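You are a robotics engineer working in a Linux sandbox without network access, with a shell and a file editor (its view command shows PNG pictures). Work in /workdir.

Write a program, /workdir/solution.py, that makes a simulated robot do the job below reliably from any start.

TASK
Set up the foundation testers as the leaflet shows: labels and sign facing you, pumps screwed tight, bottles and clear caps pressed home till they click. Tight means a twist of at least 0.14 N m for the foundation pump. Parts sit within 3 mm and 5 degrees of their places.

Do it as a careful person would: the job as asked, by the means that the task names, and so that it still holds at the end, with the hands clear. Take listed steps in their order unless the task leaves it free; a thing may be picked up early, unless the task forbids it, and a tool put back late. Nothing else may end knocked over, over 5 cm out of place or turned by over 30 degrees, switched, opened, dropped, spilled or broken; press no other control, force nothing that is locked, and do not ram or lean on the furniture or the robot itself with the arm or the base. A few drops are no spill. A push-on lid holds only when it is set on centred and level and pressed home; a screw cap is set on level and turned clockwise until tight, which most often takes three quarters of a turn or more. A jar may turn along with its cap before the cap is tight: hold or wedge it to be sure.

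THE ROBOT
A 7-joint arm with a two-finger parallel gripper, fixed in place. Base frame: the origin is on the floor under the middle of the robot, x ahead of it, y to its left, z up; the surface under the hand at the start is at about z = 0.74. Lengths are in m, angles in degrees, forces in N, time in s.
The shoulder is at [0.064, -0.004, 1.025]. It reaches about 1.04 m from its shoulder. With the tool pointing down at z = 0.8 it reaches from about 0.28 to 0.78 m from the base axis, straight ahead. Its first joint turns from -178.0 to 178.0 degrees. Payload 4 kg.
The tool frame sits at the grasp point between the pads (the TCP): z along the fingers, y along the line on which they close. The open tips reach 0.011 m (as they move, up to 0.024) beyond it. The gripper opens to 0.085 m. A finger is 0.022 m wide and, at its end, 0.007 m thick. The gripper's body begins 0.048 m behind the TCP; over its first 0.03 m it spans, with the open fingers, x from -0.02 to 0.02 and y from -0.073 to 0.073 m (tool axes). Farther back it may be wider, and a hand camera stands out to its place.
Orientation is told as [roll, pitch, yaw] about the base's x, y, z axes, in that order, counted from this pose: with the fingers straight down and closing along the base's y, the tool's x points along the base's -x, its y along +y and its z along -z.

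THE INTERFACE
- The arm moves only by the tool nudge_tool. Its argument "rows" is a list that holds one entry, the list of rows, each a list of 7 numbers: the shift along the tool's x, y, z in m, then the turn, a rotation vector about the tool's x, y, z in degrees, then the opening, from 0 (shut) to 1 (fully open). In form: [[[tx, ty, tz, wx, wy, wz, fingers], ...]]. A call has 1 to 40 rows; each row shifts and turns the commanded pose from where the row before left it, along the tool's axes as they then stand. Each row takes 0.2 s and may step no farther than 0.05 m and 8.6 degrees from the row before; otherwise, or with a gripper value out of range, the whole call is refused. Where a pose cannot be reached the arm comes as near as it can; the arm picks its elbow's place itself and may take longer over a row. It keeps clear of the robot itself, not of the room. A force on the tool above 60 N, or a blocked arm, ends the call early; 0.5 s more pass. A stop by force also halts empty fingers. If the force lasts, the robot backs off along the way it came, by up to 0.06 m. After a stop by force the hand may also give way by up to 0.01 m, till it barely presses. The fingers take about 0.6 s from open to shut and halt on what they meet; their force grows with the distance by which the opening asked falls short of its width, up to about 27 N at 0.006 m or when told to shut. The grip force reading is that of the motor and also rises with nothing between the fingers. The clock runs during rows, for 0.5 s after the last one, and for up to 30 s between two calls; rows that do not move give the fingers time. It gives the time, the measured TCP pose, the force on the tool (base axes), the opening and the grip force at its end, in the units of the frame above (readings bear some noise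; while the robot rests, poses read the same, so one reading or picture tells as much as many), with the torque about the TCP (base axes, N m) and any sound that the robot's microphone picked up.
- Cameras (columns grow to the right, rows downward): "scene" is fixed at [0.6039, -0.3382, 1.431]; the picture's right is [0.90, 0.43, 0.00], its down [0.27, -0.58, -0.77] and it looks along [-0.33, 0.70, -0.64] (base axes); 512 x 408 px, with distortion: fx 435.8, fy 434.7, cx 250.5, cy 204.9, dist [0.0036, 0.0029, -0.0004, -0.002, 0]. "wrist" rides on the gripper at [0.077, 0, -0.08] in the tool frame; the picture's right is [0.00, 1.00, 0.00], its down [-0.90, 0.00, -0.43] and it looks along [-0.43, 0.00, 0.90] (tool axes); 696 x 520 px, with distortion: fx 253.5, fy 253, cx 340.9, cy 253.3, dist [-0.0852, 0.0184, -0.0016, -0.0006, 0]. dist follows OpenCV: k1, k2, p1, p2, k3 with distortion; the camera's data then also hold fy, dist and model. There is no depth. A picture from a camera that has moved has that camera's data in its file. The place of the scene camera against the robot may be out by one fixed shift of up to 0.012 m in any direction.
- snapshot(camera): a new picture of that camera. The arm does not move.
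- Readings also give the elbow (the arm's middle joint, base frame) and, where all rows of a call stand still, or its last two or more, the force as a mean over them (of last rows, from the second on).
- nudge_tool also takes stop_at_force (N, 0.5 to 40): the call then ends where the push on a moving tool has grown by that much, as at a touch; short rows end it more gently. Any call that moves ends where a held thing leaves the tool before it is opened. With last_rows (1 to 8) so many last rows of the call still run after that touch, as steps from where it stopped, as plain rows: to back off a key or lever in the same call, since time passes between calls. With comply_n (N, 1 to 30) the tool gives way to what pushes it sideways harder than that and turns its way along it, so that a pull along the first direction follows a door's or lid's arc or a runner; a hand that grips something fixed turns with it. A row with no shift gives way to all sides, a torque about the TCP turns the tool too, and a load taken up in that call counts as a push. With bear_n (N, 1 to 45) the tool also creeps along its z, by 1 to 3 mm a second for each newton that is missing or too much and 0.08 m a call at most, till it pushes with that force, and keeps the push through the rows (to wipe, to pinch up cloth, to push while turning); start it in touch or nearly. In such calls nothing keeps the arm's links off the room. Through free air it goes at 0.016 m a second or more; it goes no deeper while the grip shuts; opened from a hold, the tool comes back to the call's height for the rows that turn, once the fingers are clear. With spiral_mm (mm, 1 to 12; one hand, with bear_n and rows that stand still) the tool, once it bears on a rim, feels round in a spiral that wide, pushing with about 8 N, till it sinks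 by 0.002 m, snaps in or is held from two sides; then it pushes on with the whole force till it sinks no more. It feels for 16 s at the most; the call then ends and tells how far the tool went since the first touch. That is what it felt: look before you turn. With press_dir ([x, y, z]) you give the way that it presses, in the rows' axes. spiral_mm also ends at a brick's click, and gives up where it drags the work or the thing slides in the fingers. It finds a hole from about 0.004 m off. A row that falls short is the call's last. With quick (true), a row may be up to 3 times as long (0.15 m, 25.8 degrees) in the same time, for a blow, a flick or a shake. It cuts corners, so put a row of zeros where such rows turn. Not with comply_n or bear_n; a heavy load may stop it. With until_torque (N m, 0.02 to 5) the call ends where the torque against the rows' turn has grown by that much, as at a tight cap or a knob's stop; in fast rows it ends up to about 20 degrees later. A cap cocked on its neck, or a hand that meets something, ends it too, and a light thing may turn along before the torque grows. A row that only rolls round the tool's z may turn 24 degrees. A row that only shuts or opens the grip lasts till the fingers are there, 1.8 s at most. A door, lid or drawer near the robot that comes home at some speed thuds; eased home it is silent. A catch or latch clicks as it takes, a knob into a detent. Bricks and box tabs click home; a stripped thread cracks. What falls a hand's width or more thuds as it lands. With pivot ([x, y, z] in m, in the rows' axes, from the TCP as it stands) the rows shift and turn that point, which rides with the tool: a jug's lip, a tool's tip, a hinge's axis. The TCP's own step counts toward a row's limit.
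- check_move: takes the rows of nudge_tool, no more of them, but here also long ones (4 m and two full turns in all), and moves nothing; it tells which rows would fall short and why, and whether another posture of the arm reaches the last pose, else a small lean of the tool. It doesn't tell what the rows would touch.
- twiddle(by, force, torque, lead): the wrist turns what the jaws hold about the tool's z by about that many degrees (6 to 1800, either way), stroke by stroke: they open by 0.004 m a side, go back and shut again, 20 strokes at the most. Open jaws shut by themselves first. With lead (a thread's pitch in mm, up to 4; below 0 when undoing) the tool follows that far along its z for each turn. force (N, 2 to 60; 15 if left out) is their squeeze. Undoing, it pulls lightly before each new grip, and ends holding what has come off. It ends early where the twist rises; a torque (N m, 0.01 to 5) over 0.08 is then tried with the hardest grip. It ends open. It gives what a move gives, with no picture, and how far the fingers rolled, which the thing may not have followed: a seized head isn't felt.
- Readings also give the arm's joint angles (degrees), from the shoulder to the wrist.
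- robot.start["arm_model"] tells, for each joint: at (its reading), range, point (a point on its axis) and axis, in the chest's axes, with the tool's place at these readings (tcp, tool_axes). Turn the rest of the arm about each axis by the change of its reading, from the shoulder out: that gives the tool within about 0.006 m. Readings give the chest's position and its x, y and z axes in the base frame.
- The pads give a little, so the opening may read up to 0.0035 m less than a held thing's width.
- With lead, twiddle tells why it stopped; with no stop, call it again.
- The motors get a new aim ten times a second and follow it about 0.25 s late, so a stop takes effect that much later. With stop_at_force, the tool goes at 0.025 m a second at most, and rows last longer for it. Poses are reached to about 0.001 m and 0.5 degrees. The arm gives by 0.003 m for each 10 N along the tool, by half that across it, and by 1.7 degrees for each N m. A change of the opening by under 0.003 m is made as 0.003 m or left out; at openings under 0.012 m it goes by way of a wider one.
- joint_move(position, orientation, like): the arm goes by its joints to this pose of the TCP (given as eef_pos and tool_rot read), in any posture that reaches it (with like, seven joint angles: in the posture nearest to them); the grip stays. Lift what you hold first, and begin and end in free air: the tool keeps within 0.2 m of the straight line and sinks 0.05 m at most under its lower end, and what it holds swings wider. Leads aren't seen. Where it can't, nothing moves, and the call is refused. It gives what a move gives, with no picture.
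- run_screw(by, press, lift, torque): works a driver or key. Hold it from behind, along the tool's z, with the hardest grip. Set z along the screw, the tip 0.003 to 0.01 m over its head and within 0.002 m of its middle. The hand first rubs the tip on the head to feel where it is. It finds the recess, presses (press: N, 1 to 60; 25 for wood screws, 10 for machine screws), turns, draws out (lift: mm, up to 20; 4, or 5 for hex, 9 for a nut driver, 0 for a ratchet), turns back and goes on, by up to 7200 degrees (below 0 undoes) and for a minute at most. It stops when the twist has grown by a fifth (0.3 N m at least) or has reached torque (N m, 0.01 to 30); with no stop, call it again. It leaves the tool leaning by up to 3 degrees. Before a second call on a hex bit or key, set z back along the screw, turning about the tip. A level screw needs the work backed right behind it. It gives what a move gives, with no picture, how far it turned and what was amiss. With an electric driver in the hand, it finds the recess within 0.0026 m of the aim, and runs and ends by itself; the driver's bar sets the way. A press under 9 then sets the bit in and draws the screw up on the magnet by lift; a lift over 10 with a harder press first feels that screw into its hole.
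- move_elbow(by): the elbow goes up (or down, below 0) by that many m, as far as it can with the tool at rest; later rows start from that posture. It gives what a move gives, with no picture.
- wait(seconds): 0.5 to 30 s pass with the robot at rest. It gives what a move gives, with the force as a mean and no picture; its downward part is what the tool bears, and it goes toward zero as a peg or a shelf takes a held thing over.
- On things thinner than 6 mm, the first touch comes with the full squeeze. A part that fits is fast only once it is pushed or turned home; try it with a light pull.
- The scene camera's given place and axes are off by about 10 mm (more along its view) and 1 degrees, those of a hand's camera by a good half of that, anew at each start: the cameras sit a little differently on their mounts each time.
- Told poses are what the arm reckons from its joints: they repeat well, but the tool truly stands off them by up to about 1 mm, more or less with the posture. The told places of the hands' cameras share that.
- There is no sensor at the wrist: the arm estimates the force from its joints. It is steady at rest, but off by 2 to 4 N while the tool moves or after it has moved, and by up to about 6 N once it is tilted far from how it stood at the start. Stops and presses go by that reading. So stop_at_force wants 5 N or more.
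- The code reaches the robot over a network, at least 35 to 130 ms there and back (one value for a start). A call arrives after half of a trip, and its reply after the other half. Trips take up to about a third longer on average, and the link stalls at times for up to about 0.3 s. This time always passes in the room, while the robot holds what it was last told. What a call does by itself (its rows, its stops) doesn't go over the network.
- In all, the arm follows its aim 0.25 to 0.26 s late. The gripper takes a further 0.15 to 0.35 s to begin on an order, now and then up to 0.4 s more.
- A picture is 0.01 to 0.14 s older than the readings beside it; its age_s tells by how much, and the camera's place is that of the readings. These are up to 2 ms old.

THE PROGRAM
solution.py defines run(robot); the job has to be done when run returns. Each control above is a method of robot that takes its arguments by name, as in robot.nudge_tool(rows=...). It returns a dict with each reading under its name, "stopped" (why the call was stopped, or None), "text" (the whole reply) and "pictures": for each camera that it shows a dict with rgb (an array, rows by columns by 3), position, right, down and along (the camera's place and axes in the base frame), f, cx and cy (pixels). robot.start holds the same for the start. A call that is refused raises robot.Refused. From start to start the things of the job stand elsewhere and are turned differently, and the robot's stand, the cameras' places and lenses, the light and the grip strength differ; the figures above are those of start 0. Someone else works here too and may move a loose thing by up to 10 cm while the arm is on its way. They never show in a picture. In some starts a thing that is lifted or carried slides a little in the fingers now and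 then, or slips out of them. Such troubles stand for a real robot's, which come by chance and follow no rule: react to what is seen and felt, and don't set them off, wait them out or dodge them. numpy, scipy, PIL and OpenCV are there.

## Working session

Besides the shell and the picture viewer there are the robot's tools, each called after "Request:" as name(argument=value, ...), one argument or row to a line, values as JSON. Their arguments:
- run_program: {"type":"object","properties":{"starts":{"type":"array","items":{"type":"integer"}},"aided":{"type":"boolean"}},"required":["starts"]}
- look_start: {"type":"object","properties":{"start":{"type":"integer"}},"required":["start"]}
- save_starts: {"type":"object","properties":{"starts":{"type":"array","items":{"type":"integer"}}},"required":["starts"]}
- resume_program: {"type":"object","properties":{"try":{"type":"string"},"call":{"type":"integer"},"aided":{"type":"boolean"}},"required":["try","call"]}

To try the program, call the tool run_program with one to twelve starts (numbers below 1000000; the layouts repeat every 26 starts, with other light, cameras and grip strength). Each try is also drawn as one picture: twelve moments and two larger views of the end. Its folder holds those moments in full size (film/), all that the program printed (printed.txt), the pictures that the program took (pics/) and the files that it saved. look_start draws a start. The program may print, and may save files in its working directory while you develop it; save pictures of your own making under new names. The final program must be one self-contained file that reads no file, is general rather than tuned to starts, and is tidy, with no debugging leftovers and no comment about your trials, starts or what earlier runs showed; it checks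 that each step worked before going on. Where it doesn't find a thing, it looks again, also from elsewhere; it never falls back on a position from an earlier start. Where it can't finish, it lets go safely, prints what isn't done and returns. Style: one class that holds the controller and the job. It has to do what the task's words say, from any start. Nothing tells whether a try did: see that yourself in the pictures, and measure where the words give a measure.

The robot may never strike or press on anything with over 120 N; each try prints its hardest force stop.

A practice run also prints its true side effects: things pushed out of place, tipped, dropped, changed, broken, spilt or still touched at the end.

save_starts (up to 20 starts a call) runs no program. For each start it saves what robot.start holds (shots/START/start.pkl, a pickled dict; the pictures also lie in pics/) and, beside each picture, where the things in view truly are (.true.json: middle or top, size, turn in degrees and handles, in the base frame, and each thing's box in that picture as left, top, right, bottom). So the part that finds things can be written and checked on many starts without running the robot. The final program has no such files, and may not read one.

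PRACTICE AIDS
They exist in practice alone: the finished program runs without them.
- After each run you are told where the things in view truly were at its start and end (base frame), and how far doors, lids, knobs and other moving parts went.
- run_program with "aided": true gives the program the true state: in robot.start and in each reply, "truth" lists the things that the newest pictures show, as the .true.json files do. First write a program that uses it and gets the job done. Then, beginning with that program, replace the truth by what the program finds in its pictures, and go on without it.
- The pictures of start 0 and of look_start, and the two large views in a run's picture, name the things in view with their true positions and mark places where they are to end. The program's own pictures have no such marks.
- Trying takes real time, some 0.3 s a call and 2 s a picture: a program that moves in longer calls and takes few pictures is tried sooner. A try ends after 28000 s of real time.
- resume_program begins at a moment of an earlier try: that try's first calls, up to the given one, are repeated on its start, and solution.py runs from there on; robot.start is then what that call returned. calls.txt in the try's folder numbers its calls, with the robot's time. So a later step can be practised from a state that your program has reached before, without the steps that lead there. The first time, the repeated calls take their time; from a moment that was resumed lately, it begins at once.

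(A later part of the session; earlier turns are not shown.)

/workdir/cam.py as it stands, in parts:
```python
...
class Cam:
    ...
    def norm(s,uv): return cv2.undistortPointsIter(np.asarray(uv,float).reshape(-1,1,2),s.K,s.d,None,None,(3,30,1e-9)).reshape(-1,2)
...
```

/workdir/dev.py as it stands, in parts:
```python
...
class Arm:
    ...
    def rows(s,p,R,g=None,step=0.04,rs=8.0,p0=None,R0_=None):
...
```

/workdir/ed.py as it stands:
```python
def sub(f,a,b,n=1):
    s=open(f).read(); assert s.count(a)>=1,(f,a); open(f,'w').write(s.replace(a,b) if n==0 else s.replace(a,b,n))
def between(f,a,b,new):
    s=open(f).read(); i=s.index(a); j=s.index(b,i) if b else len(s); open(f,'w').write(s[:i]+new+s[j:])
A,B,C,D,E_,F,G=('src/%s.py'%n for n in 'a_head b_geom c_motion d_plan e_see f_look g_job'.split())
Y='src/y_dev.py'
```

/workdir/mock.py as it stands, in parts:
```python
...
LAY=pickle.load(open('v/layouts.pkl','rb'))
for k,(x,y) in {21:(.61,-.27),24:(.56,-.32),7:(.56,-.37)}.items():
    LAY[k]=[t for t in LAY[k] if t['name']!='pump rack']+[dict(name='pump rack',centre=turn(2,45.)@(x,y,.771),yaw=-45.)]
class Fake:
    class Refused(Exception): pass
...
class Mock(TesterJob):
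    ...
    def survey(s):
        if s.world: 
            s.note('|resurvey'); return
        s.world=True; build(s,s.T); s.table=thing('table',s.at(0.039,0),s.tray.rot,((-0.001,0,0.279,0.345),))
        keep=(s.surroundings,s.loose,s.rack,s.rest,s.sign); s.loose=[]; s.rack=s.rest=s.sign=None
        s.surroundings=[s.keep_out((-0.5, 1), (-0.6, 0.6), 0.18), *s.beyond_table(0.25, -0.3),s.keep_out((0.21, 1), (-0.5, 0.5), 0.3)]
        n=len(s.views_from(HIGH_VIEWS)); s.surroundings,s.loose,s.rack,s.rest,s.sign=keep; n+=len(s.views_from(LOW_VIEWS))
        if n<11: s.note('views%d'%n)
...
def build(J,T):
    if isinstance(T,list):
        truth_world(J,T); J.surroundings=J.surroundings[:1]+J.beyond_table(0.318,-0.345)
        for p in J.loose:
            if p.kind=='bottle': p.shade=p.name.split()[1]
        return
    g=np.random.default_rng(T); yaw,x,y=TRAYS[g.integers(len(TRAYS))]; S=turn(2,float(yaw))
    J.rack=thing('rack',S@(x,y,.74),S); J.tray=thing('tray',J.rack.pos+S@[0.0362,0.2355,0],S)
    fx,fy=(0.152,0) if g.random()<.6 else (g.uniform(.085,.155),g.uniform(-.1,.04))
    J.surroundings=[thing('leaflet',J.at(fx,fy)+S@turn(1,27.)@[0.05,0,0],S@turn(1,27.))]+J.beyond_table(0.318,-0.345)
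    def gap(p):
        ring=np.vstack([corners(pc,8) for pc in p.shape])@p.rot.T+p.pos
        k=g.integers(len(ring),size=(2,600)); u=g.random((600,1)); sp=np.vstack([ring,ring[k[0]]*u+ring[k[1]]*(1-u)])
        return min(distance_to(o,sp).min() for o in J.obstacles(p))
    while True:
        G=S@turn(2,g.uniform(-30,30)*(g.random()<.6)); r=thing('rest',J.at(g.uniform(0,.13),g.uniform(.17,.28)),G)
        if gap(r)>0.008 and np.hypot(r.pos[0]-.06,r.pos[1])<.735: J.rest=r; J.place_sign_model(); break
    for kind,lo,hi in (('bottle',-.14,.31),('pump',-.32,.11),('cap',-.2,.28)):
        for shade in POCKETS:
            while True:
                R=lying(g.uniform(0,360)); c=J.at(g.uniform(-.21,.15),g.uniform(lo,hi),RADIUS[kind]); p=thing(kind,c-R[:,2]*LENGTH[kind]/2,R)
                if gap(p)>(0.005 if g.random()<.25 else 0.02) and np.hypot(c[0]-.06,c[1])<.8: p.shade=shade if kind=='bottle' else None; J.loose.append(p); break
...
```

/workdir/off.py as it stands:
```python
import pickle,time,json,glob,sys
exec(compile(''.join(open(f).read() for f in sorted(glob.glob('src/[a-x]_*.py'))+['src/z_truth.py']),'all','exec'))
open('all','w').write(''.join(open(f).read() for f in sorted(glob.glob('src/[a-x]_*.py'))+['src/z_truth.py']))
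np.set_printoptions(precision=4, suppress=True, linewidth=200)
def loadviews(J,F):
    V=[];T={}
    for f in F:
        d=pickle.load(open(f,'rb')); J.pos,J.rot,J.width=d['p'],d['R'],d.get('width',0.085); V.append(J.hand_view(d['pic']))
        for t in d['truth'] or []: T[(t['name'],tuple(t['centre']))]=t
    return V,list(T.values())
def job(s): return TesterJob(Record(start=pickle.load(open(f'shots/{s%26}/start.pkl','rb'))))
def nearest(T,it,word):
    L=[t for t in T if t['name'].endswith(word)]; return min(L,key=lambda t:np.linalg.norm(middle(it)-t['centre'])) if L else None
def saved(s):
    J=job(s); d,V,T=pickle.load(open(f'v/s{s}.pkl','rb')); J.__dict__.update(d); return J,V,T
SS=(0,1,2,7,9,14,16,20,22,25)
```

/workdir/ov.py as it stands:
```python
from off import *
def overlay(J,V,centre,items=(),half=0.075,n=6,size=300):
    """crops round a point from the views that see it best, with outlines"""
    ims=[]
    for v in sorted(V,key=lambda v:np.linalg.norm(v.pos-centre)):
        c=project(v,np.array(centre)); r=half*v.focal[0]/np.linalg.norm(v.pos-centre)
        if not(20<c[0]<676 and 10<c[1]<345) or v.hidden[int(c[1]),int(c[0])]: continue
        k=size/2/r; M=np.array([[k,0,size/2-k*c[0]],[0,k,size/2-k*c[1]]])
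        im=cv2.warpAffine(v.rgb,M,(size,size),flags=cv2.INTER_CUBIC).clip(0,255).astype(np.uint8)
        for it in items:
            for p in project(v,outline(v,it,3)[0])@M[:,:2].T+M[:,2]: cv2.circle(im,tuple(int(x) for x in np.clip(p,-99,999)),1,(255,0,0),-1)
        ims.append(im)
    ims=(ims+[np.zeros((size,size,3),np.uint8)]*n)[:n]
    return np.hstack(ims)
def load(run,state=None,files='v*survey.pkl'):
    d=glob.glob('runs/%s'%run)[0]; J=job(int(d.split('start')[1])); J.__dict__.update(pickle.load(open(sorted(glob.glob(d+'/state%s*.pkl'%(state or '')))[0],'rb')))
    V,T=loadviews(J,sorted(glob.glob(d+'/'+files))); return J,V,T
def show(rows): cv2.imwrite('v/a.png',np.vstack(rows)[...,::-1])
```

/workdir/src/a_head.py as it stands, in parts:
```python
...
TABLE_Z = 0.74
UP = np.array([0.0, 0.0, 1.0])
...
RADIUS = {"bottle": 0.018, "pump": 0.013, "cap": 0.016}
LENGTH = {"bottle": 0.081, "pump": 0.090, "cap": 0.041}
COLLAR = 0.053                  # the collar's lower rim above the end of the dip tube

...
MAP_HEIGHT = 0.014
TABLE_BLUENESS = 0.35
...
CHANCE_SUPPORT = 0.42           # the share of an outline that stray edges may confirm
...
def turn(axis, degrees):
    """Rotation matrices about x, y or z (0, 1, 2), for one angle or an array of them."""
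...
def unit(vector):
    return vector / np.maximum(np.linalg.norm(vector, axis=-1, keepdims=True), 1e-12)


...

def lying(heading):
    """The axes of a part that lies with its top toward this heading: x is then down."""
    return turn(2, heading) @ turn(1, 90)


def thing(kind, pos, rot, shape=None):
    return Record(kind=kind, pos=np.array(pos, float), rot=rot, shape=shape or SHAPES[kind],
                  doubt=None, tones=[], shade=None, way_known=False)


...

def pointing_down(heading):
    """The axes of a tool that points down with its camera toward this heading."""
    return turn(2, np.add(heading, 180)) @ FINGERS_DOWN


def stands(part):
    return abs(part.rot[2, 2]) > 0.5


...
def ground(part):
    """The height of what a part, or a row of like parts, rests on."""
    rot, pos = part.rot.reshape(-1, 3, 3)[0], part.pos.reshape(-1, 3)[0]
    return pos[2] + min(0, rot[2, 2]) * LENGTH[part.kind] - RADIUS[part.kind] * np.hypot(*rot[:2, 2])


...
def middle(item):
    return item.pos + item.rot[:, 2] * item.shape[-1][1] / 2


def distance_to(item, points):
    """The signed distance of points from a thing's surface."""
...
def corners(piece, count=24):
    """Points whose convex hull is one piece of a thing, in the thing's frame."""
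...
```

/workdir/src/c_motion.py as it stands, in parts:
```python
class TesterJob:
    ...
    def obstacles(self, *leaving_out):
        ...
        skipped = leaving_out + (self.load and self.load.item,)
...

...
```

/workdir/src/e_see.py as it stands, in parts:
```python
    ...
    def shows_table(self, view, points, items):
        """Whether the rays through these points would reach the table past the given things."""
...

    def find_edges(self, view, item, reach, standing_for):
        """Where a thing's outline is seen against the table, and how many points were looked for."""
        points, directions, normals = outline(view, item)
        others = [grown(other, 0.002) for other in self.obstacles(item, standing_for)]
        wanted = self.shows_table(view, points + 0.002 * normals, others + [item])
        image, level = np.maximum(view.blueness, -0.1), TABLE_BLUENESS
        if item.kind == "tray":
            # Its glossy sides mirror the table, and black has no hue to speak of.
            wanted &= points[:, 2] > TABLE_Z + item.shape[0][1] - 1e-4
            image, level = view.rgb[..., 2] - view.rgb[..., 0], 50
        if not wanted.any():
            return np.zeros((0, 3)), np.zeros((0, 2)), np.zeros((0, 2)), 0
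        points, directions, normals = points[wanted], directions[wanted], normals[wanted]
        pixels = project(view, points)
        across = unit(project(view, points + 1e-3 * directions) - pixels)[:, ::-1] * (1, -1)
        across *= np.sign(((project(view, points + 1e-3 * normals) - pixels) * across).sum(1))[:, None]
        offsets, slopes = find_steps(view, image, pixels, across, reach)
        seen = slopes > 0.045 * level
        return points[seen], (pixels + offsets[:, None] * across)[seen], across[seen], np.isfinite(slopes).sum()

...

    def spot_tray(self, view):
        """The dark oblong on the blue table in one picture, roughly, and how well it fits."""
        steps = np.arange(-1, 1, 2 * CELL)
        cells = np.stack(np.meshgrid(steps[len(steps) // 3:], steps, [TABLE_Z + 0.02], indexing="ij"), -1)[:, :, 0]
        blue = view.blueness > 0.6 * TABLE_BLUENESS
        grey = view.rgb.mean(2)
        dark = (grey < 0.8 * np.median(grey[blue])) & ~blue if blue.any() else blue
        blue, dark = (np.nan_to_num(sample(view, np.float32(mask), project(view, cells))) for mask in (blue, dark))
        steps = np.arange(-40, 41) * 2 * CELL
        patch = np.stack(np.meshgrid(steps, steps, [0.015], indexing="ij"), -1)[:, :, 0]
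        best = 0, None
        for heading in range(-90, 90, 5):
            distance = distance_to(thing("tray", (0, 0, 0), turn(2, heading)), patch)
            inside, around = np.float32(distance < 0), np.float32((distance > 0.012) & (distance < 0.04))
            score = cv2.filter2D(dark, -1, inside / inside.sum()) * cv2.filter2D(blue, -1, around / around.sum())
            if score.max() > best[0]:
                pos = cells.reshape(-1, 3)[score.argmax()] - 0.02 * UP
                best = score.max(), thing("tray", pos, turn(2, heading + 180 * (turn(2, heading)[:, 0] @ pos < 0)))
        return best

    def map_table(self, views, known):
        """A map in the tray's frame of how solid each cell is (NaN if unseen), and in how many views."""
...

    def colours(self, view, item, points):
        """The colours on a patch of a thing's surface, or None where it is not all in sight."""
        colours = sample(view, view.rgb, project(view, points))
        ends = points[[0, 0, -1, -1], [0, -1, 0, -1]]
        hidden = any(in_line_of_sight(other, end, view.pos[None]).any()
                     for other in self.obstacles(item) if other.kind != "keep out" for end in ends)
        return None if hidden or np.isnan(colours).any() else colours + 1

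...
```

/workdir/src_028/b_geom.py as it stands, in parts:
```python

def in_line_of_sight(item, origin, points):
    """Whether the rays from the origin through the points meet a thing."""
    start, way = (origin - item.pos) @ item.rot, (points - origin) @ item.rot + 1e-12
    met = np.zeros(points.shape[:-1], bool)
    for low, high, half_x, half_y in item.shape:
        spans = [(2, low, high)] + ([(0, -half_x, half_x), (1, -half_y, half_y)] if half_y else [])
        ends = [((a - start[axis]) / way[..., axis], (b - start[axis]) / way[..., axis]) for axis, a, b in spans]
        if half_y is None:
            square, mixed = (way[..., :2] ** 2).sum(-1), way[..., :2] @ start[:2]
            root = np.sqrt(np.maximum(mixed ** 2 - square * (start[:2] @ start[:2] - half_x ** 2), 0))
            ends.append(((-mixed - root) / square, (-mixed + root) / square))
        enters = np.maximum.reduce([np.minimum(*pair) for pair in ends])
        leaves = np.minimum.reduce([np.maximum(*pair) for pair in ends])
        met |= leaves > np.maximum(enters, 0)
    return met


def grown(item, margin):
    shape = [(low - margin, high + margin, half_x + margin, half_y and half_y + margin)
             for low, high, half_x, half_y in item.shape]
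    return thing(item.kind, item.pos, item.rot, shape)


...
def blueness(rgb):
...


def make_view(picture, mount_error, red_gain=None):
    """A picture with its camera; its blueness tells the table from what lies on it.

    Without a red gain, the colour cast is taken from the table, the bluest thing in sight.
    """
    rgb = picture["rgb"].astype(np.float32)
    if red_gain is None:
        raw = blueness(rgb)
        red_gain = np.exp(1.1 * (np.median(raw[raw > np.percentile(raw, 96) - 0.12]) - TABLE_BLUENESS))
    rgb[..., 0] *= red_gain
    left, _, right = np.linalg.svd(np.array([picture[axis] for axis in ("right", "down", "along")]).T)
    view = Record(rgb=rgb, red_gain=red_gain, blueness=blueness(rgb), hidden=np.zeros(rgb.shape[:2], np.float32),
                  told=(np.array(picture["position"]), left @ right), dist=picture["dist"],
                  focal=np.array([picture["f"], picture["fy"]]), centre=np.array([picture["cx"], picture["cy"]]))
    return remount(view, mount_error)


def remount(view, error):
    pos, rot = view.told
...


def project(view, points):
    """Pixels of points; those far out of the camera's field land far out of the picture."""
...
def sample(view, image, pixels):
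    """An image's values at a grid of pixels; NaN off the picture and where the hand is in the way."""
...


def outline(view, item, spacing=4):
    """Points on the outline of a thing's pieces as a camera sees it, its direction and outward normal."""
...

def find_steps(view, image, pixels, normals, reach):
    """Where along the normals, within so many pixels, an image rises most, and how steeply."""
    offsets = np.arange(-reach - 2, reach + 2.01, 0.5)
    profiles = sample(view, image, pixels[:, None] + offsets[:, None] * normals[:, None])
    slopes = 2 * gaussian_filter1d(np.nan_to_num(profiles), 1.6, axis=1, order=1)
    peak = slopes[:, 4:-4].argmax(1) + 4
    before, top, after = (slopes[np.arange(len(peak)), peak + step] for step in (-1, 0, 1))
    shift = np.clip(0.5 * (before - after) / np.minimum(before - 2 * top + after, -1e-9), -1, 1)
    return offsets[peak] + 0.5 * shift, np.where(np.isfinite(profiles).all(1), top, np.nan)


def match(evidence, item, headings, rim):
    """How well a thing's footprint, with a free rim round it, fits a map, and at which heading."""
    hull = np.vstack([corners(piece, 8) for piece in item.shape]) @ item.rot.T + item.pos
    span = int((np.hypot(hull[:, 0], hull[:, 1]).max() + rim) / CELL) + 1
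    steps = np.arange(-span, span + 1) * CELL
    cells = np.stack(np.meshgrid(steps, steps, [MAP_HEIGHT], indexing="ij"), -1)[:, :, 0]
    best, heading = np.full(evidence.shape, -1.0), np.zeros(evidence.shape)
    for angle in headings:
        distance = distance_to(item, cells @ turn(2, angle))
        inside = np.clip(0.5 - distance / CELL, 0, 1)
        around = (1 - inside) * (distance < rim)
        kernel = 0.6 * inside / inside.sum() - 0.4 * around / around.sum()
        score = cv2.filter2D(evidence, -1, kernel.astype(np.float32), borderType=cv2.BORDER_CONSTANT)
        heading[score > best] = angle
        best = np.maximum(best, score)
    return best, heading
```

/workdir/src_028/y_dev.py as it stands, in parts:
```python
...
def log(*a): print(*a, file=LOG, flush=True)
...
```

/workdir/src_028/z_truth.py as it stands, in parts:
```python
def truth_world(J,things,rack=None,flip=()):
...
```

View /workdir/start0/pics/000_scene.png

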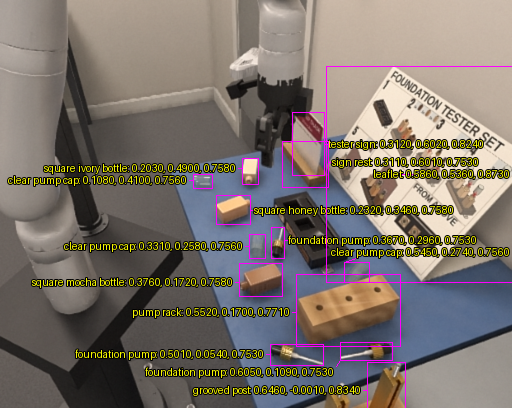

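```bash
cd /workdir && python3 - <<'E'
import glob,re
for f in sorted(glob.glob('runs/02[378]*/log.txt')):
    L=open(f).read().split('\n'); n=0; out=[]
    for l in L:
        if l.startswith('  take'): n+=1; last=l.split()[3]
        m=re.search(r'held #(\d+) (\S+) d\((.*?),(.*?),(.*?)\)',l)
        if m and max(abs(float(x)) for x in m.groups()[2:])>3.5: out.append((n,m.group(2)[:4],m.groups()[2:]))
        if 'slipped' in l: out.append((n,last,'SLIP'))
    print(f.split('/')[1],n,out)
E
python3 - <<'E'
import sys; sys.path.insert(0,'/workdir')
import os; os.chdir('/workdir')
from ov import *
J,V,T=load('031_start21')
P=[t for t in T if t['name'].endswith('pump')]
for t in P: print(t['name'],(t['centre']-J.tray.pos)@J.tray.rot,t['yaw'],t['tilt'])
t=max(P,key=lambda t:abs(t['tilt']-90))
show([overlay(J,V,t['centre'],n=4,size=330)])
E
```

```text
023_start26 20 []
023_start27 24 [(8, 'pum', ('-0.1', '0.1', '7.1'))]
023_start32 14 [(2, 'bot^', ('-5.6', '0.4', '21.4')), (13, 'sig^', ('0.3', '10.1', '2.0')), (14, 'sig^', ('0.4', '2.3', '10.5'))]
027_start28 1 []
027_start48 1 []
027_start49 1 []
027_start50 1 []
028_start52 20 [(2, 'bottle', 'SLIP')]
028_start58 23 []
028_start61 21 [(9, 'pum^', ('13.6', '13.3', '12.6'))]
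028_start66 23 []
028_start74 26 [(2, 'bot^', ('0.8', '-0.3', '-6.7')), (3, 'bot?', ('-0.3', '-0.1', '-23.6')), (3, 'bot?', ('0.6', '-0.2', '-22.7')), (6, 'bottle', 'SLIP'), (25, 'cap^', ('0.2', '-0.3', '3.9'))]
028_start77 22 [(21, 'cap^', ('-4.5', '-1.0', '1.8'))]
foundation pump [-0.0744 -0.1672  0.013 ] -84.0 90
foundation pump [-0.1216 -0.332   0.017 ] 19.0 101
foundation pump [ 0.1115 -0.0843  0.013 ] 27.0 90
```

View /workdir/v/a.png

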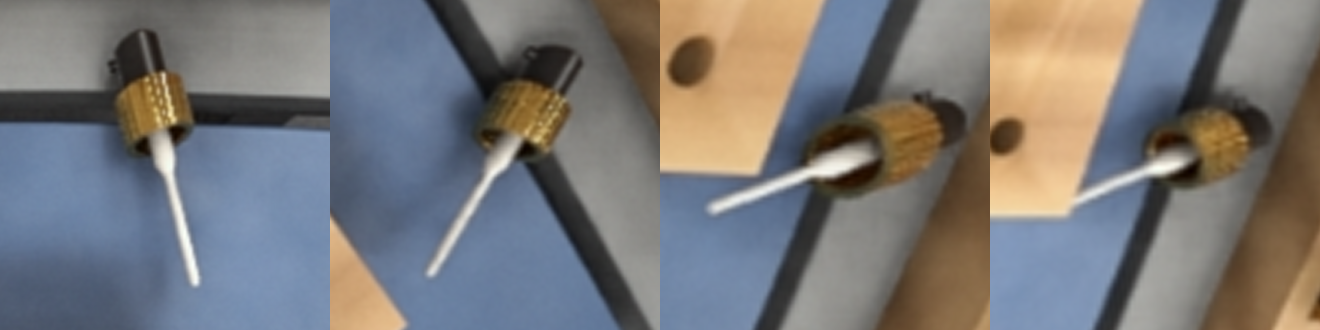

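```bash
cd /workdir && cp -r src src_031 && python3 - <<'E'
from ed import *
sub('mock.py','''for k,(x,y) in {21:(.61,-.27),24:(.56,-.32),7:(.56,-.37)}.items():
    LAY[k]=[t for t in LAY[k] if t['name']!='pump rack']+[dict(name='pump rack',centre=turn(2,45.)@(x,y,.771),yaw=-45.)]
''','')
sub('mock.py',"        truth_world(J,T); J.surroundings","        truth_world(J,T)\n        if T is LAY[24]:\n            d=turn(2,45.)@(.61,-.32,.74)-J.rack.pos; J.tray.pos=J.tray.pos+d\n        J.surroundings")
sub(A,'''def lying(heading):
    """The axes of a part that lies with its top toward this heading: x is then down."""
    return turn(2, heading) @ turn(1, 90)
''','''def lying(heading):
    """The axes of a part that lies with its top toward this heading: x is then down."""
    return turn(2, heading) @ turn(1, 90)
''')
sub(A,'doubt=None, tones=[], shade=None, way_known=False)','doubt=None, tones=[], shade=None, way_known=False, astray=False)\n\n\ndef twin(item):\n    return Record(**vars(item))')
sub(A,'''    return pos[2] + min(0, rot[2, 2]) * LENGTH[part.kind] - RADIUS[part.kind] * np.hypot(*rot[:2, 2])''',
'''    return max(TABLE_Z, pos[2] + min(0, rot[2, 2]) * LENGTH[part.kind] - RADIUS[part.kind] * np.hypot(*rot[:2, 2]))''')
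sub(A,'''COLLAR = 0.053 ''','''WAIST = {"bottle": 0.033, "pump": 0.063, "cap": 0.0205}     # the middle of a part's thickest piece
COLLAR = 0.053 ''')
between(B,'def in_line_of_sight','def grown','''def in_line_of_sight(item, origins, points):
    """Whether the rays from the origins through the points meet a thing."""
    start, way = (origins - item.pos) @ item.rot, (points - origins) @ item.rot + 1e-12
    met = np.zeros(way.shape[:-1], bool)
    for low, high, half_x, half_y in item.shape:
        spans = [(2, low, high)] + ([(0, -half_x, half_x), (1, -half_y, half_y)] if half_y else [])
        ends = [[(limit - start[..., axis]) / way[..., axis] for limit in limits] for axis, *limits in spans]
        if half_y is None:
            square, mixed, apart = ((a * b)[..., :2].sum(-1) for a, b in ((way, way), (way, start), (start, start)))
            root = np.sqrt(np.maximum(mixed ** 2 - square * (apart - half_x ** 2), 0))
            ends.append(((-mixed - root) / square, (-mixed + root) / square))
        enters = np.maximum.reduce([np.minimum(*pair) for pair in ends])
        leaves = np.minimum.reduce([np.maximum(*pair) for pair in ends])
        met |= leaves > np.maximum(enters, 0)
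    return met


''')
between(B,'def find_steps','def match','''def find_steps(view, image, pixels, normals, reach):
    """Where along the normals, within so many pixels, an image rises or its colour changes most, and how steeply."""
    offsets = np.arange(-reach - 2, reach + 2.01, 0.5)
    profiles = sample(view, image, pixels[:, None] + offsets[:, None] * normals[:, None])
    slopes = 2 * gaussian_filter1d(np.nan_to_num(profiles), 1.6, axis=1, order=1)
    if image.ndim == 3:
        profiles, slopes = profiles[..., 0], np.linalg.norm(slopes, axis=2)
    peak = slopes[:, 4:-4].argmax(1) + 4
    before, top, after = (slopes[np.arange(len(peak)), peak + step] for step in (-1, 0, 1))
    shift = np.clip(0.5 * (before - after) / np.minimum(before - 2 * top + after, -1e-9), -1, 1)
    return offsets[peak] + 0.5 * shift, np.where(np.isfinite(profiles).all(1), top, np.nan)


def edge_field(view):
    """How plainly an edge of any colour runs through each pixel, as a vector at twice its angle."""
    down, right = np.gradient(cv2.GaussianBlur(view.logs, (0, 0), 1.1), axis=(0, 1))
    xx, yy, xy = ((a * b).sum(2) for a, b in ((right, right), (down, down), (right, down)))
    return np.dstack([yy - xx, -2 * xy]) / (xx + yy + 0.03 ** 2)[..., None]


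def agreement(view, field, item, shifts):
    """How much of a thing's outline runs along a view's edges, for each of these shifts of it."""
    points, directions, normals = outline(view, item, 6)
    outer = ~in_line_of_sight(item, view.pos, points + 0.002 * normals)
    if not outer.any():
        return 0
    x, y = unit(project(view, points + 1e-3 * directions) - project(view, points))[outer].T
    found = sample(view, field, project(view, points[outer] + shifts[:, None]))
    return np.nansum((found * np.c_[x * x - y * y, 2 * x * y]).sum(2) - 0.2, 1)


''')
sub(B,"    view = Record(rgb=rgb, red_gain=red_gain, blueness=blueness(rgb), hidden=np.zeros(rgb.shape[:2], np.float32),\n                  told=",
"    view = Record(rgb=rgb, red_gain=red_gain, blueness=blueness(rgb), logs=np.log(rgb + 25),\n                  hidden=np.zeros(rgb.shape[:2], np.float32), told=")
between(E_,'    def find_edges','    def spot_tray','''    def in_sight(self, view, points, items):
        """Whether none of these things stands between the camera and the points."""
        clear = np.ones(points.shape[:-1], bool)
        for item in items:
            if item.kind != "keep out":
                clear &= ~in_line_of_sight(item, points, view.pos)
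        return clear

    def find_edges(self, view, item, reach, standing_for):
        """Where a thing's outline is seen, and how many points were looked for.

        It is looked for against the table; that of a part that has gone astray, against anything.
        """
        points, directions, normals = outline(view, item)
        beside, others = points + 0.002 * normals, self.obstacles(item, standing_for)
        if item.astray:
            wanted = self.in_sight(view, beside, others) & ~in_line_of_sight(item, view.pos, beside)
            image, least = view.logs, 0.04
        else:
            wanted = self.shows_table(view, beside, [grown(other, 0.002) for other in others] + [item])
            image, least = np.maximum(view.blueness, -0.1), 0.045 * TABLE_BLUENESS
        if item.kind == "tray":
            # Its glossy sides mirror the table, and black has no hue to speak of.
            wanted &= points[:, 2] > TABLE_Z + item.shape[0][1] - 1e-4
            image, least = view.rgb[..., 2] - view.rgb[..., 0], 2.25
        if not wanted.any():
            return np.zeros((0, 3)), np.zeros((0, 2)), np.zeros((0, 2)), 0
        points, directions, normals = points[wanted], directions[wanted], normals[wanted]
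        pixels = project(view, points)
        across = unit(project(view, points + 1e-3 * directions) - pixels)[:, ::-1] * (1, -1)
        across *= np.sign(((project(view, points + 1e-3 * normals) - pixels) * across).sum(1))[:, None]
        offsets, slopes = find_steps(view, image, pixels, across, reach)
        seen = slopes > least
        return points[seen], (pixels + offsets[:, None] * across)[seen], across[seen], np.isfinite(slopes).sum()

    def fit(self, item, views, reaches=(5, 3, 2), calibrate=False, standing_for=None):
        """Shift and turn a thing, and mend the camera's mount if asked, till its outline meets the edges.

        It gets its support, the share of its outline that was confirmed, and its weight, the evidence for it.
        A part that lies astray may also be raised and sloped.
        """
        def motion(values):
            lift, slope = values[4:] if sloping else (0, 0)
            rot = turn(2, values[2]) @ item.rot @ turn(1, slope) @ item.rot.T
            return rot, pivot + (values[0], values[1], lift) - rot @ pivot

        def misses(values):
            if calibrate:
                for view in views:
                    remount(view, values[4:])
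            rot, shift = motion(values)
            return values[3] + np.concatenate([((project(view, points @ rot.T + shift) - pixels) * across).sum(1)
                                               for view, (points, pixels, across, _) in zip(views, edges)])

        sloping = item.astray and not stands(item)
        scale = np.array([0.003, 0.003, 3, 0.3] + ([0.01] * 3 + [0.02] * 3) * calibrate + [0.002, 3] * int(sloping))
        for reach in reaches:
            pivot = middle(item)
            edges = [self.find_edges(view, item, reach, standing_for) for view in views]
            start = np.r_[np.zeros(4), self.mount_error] if calibrate else np.zeros(len(scale))
            values = least_squares(lambda v: np.r_[misses(v), 0.3 * v / scale], start,
                                   loss="soft_l1", f_scale=0.3, x_scale=scale, max_nfev=15).x
            confirmed, looked_for = (np.abs(misses(values)) < 0.6 * reach).sum(), sum(edge[3] for edge in edges)
            rot, shift = motion(values)
            item.pos, item.rot = rot @ item.pos + shift, rot @ item.rot
            item.support = confirmed / max(looked_for, 1)
            item.weight = confirmed - CHANCE_SUPPORT * looked_for
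            if calibrate:
                self.mount_error = values[4:]
        return item

''')
sub(E_,'''        hidden = any(in_line_of_sight(other, end, view.pos[None]).any()
                     for other in self.obstacles(item) if other.kind != "keep out" for end in ends)
        return None if hidden or np.isnan(colours).any() else colours + 1''','''        seen = self.in_sight(view, ends, self.obstacles(item)).all() and np.isfinite(colours).all()
        return colours + 1 if seen else None''')
sub(E_,'''    def colours(self''','''    def strays(self, kind, views):
        """Poses of a part that fit the edges on the rack, on the tray, and wherever the table does not show bare."""
        cells, solid, _ = self.map_table(views, self.obstacles())
        cells, solid = cells[::2, ::2] - MAP_HEIGHT * UP, solid[::2, ::2]
        floor = (distance_to(self.table, cells) < 0.03) & ~(solid < (0.12 if kind == "cap" else 0.6))
        grounds = [(cells[floor], (0, 22, -22))]
        for item in (self.rack, self.tray):
            grounds.append((cells[distance_to(item, cells + 0.01 * UP) < 0] + item.shape[0][1] * UP, (0,)))
        fields = [edge_field(view) for view in views]
        found = []
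        for spots, slopes in grounds:
            for item in self.obstacles():
                if item.kind != "keep out":
                    spots = spots[distance_to(item, spots + RADIUS[kind] * UP) > 0.8 * RADIUS[kind]]
            models = list(resting(kind, slopes))
            tiles = np.round((spots - self.tray.pos) @ self.tray.rot / 0.15)
            for tile in np.unique(tiles, axis=0):
                found.append(self.best_pose(models, spots[(tiles == tile).all(1)], views, fields))
        return [part for _, part in sorted(found, key=lambda pose: -pose[0])]

    def best_pose(self, models, spots, views, fields):
        """The one of these models that best fits the edges at one of these spots, and its score."""
        centre = spots.mean(0)
        parts = [thing(model.kind, model.pos + centre, model.rot) for model in models]
        scores = np.zeros((len(parts), len(spots)))
        sights = [self.in_sight(view, spots + 0.015 * UP, self.obstacles())
                  & np.isfinite(sample(view, view.blueness, project(view, spots[None]))[0]) for view in views]
        worth = [sight.mean() / np.linalg.norm(view.pos - centre) for view, sight in zip(views, sights)]
        for i in np.argsort(worth)[-5:]:
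            for score, part in zip(scores, parts):
                score += sights[i] * agreement(views[i], fields[i], part, spots - centre)
        model, spot = np.unravel_index(scores.argmax(), scores.shape)
        parts[model].pos += spots[spot] - centre
        parts[model].astray = True
        return scores.max(), parts[model]

    def colours(self''')
sub(A,'''def pointing_down(''','''def resting(kind, slopes):
    """The ways in which a part may stand, lie or lean with its thickest piece over the origin."""
    for heading in {"bottle": range(0, 90, 10), "pump": (), "cap": (0,)}[kind]:
        yield thing(kind, (0, 0, 0), turn(2, heading))
    for heading, slope in product(range(0, 360, 12), slopes):
        part = thing(kind, (0, 0, 0), lying(heading) @ turn(1, slope))
        lowest = min((corners(piece) @ part.rot[2]).min() for piece in part.shape)
        part.pos = -WAIST[kind] * part.rot[:, 2] * (1, 1, 0) - lowest * UP
        yield part


def pointing_down(''')
E
cat > t20.py <<'E'
from ov import *
def test(run,kind,state=None,files='v*survey.pkl',drop=None,k=5):
    J,V,T=load(run,state,files)
    for it in J.obstacles()+[J.table]: it.astray=False
    J.loose=[p for p in J.loose if p.weight>47 and p is not drop] if drop is None else drop(J)
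    t=time.time(); S=J.strays(kind,V); t1=time.time()-t; rows=[]
    for p in S[:k]:
        J.fit(p,V,(5,4,3,2,2)); n=nearest(T,p,kind)
        print(run,kind,'%.0fs'%t1,len(S),'sup %.2f w %d'%(p.support,p.weight),np.round((middle(p)-J.tray.pos)@J.tray.rot,3),'tilt %.0f'%np.degrees(np.arccos(p.rot[2,2])),'err',np.round((n['centre']-middle(p))*1000,1),n['tilt'])
        rows.append(overlay(J,V,middle(p),[p],n=5,size=220))
    return rows
if __name__=='__main__':
    show(test('031_start21','pump')[:3])
E
OMP_NUM_THREADS=1 python3 t20.py; grep -n "^survey\|SETBACK\|^==" runs/028_start52/log.txt runs/028_start74/log.txt | cut -c1-110 | head -40
```

```text
031_start21 pump 79s 34 sup 0.77 w 118 [-0.121 -0.332  0.018] tilt 104 err [-0.2 -0.1 -1. ] 101
031_start21 pump 79s 34 sup 0.28 w -132 [0.009 0.087 0.039] tilt 82 err [193.3 -48.9 -26. ] 90
031_start21 pump 79s 34 sup 0.46 w 4 [ 0.294 -0.359  0.006] tilt 122 err [-323.1   65.7    7.2] 90
031_start21 pump 79s 34 sup 0.32 w -35 [-0.06  -0.356  0.028] tilt 123 err [-60.5 -26.5 -10.7] 101
031_start21 pump 79s 34 sup 0.68 w 12 [ 0.314 -0.166  0.014] tilt 100 err [-201.   -85.8   -1.1] 90
runs/028_start52/log.txt:1:survey #27 t=50 (88s) gain 1.02 tray sup 0.95 yaw 45.04 [0.4109 0.3615 0.74  ] [-1.
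runs/028_start52/log.txt:14:== bottle #27 t=50
runs/028_start52/log.txt:34:!! SETBACK #73 the bottle slipped out of the fingers
runs/028_start52/log.txt:35:survey #118 t=232 (105s) gain 1.02 tray sup 0.95 yaw 45.04 [0.4109 0.3615 0.74  ] 
runs/028_start52/log.txt:47:== bottle #118 t=232
runs/028_start52/log.txt:70:== bottle #182 t=381
runs/028_start52/log.txt:101:== bottle #259 t=540
runs/028_start52/log.txt:102:!! SETBACK #259 no loose bottle was found
runs/028_start52/log.txt:103:survey #277 t=570 (38s) gain 1.02 tray sup 0.95 yaw 45.04 [0.4109 0.3615 0.74  ] 
runs/028_start52/log.txt:114:== bottle #277 t=570
runs/028_start52/log.txt:138:== pump #334 t=692
runs/028_start52/log.txt:164:== pump #414 t=932
runs/028_start52/log.txt:166:!! SETBACK #420 no grip was found on the pump
runs/028_start52/log.txt:167:survey #438 t=977 (43s) gain 1.02 tray sup 0.95 yaw 45.04 [0.4109 0.3615 0.74  ] 
runs/028_start52/log.txt:176:== pump #438 t=977
runs/028_start52/log.txt:203:== pump #516 t=1215
runs/028_start52/log.txt:205:!! SETBACK #522 no grip was found on the pump
runs/028_start52/log.txt:206:survey #540 t=1261 (43s) gain 1.02 tray sup 0.95 yaw 45.04 [0.4109 0.3615 0.74  ]
runs/028_start52/log.txt:214:== pump #540 t=1261
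runs/028_start52/log.txt:216:!! SETBACK #546 no grip was found on the pump
runs/028_start52/log.txt:217:survey #564 t=1315 (39s) gain 1.02 tray sup 0.95 yaw 45.04 [0.4109 0.3615 0.74  ]
runs/028_start52/log.txt:225:== pump #564 t=1315
runs/028_start52/log.txt:227:!! SETBACK #569 no grip was found on the pump
runs/028_start52/log.txt:228:survey #587 t=1368 (42s) gain 1.02 tray sup 0.95 yaw 45.04 [0.4109 0.3615 0.74  ]
runs/028_start52/log.txt:236:== pump #587 t=1368
runs/028_start52/log.txt:238:!! SETBACK #593 no grip was found on the pump
runs/028_start52/log.txt:239:survey #611 t=1424 (39s) gain 1.02 tray sup 0.95 yaw 45.04 [0.4109 0.3615 0.74  ]
runs/028_start52/log.txt:247:== pump #611 t=1424
runs/028_start52/log.txt:249:!! SETBACK #617 no grip was found on the pump
runs/028_start52/log.txt:250:survey #635 t=1488 (45s) gain 1.02 tray sup 0.95 yaw 45.04 [0.4109 0.3615 0.74  ]
runs/028_start52/log.txt:258:== pump #635 t=1488
runs/028_start52/log.txt:260:!! SETBACK #643 no grip was found on the pump
runs/028_start52/log.txt:261:== cap #644 t=1520
runs/028_start52/log.txt:279:== cap #686 t=1598
runs/028_start52/log.txt:299:== sign #733 t=1692
runs/028_start74/log.txt:1:survey #29 t=52 (78s) gain 1.01 tray sup 0.95 yaw 45.04 [0.5162 0.2561 0.74  ] [ 0.
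runs/028_start74/log.txt:14:== bottle #29 t=52
runs/028_start74/log.txt:40:== bottle #91 t=188
runs/028_start74/log.txt:48:!! SETBACK #117 the bottle did not come down where it should
runs/028_start74/log.txt:54:survey #147 t=287 (41s) gain 1.01 tray sup 0.95 yaw 45.04 [0.5162 0.2561 0.74  ] [
```

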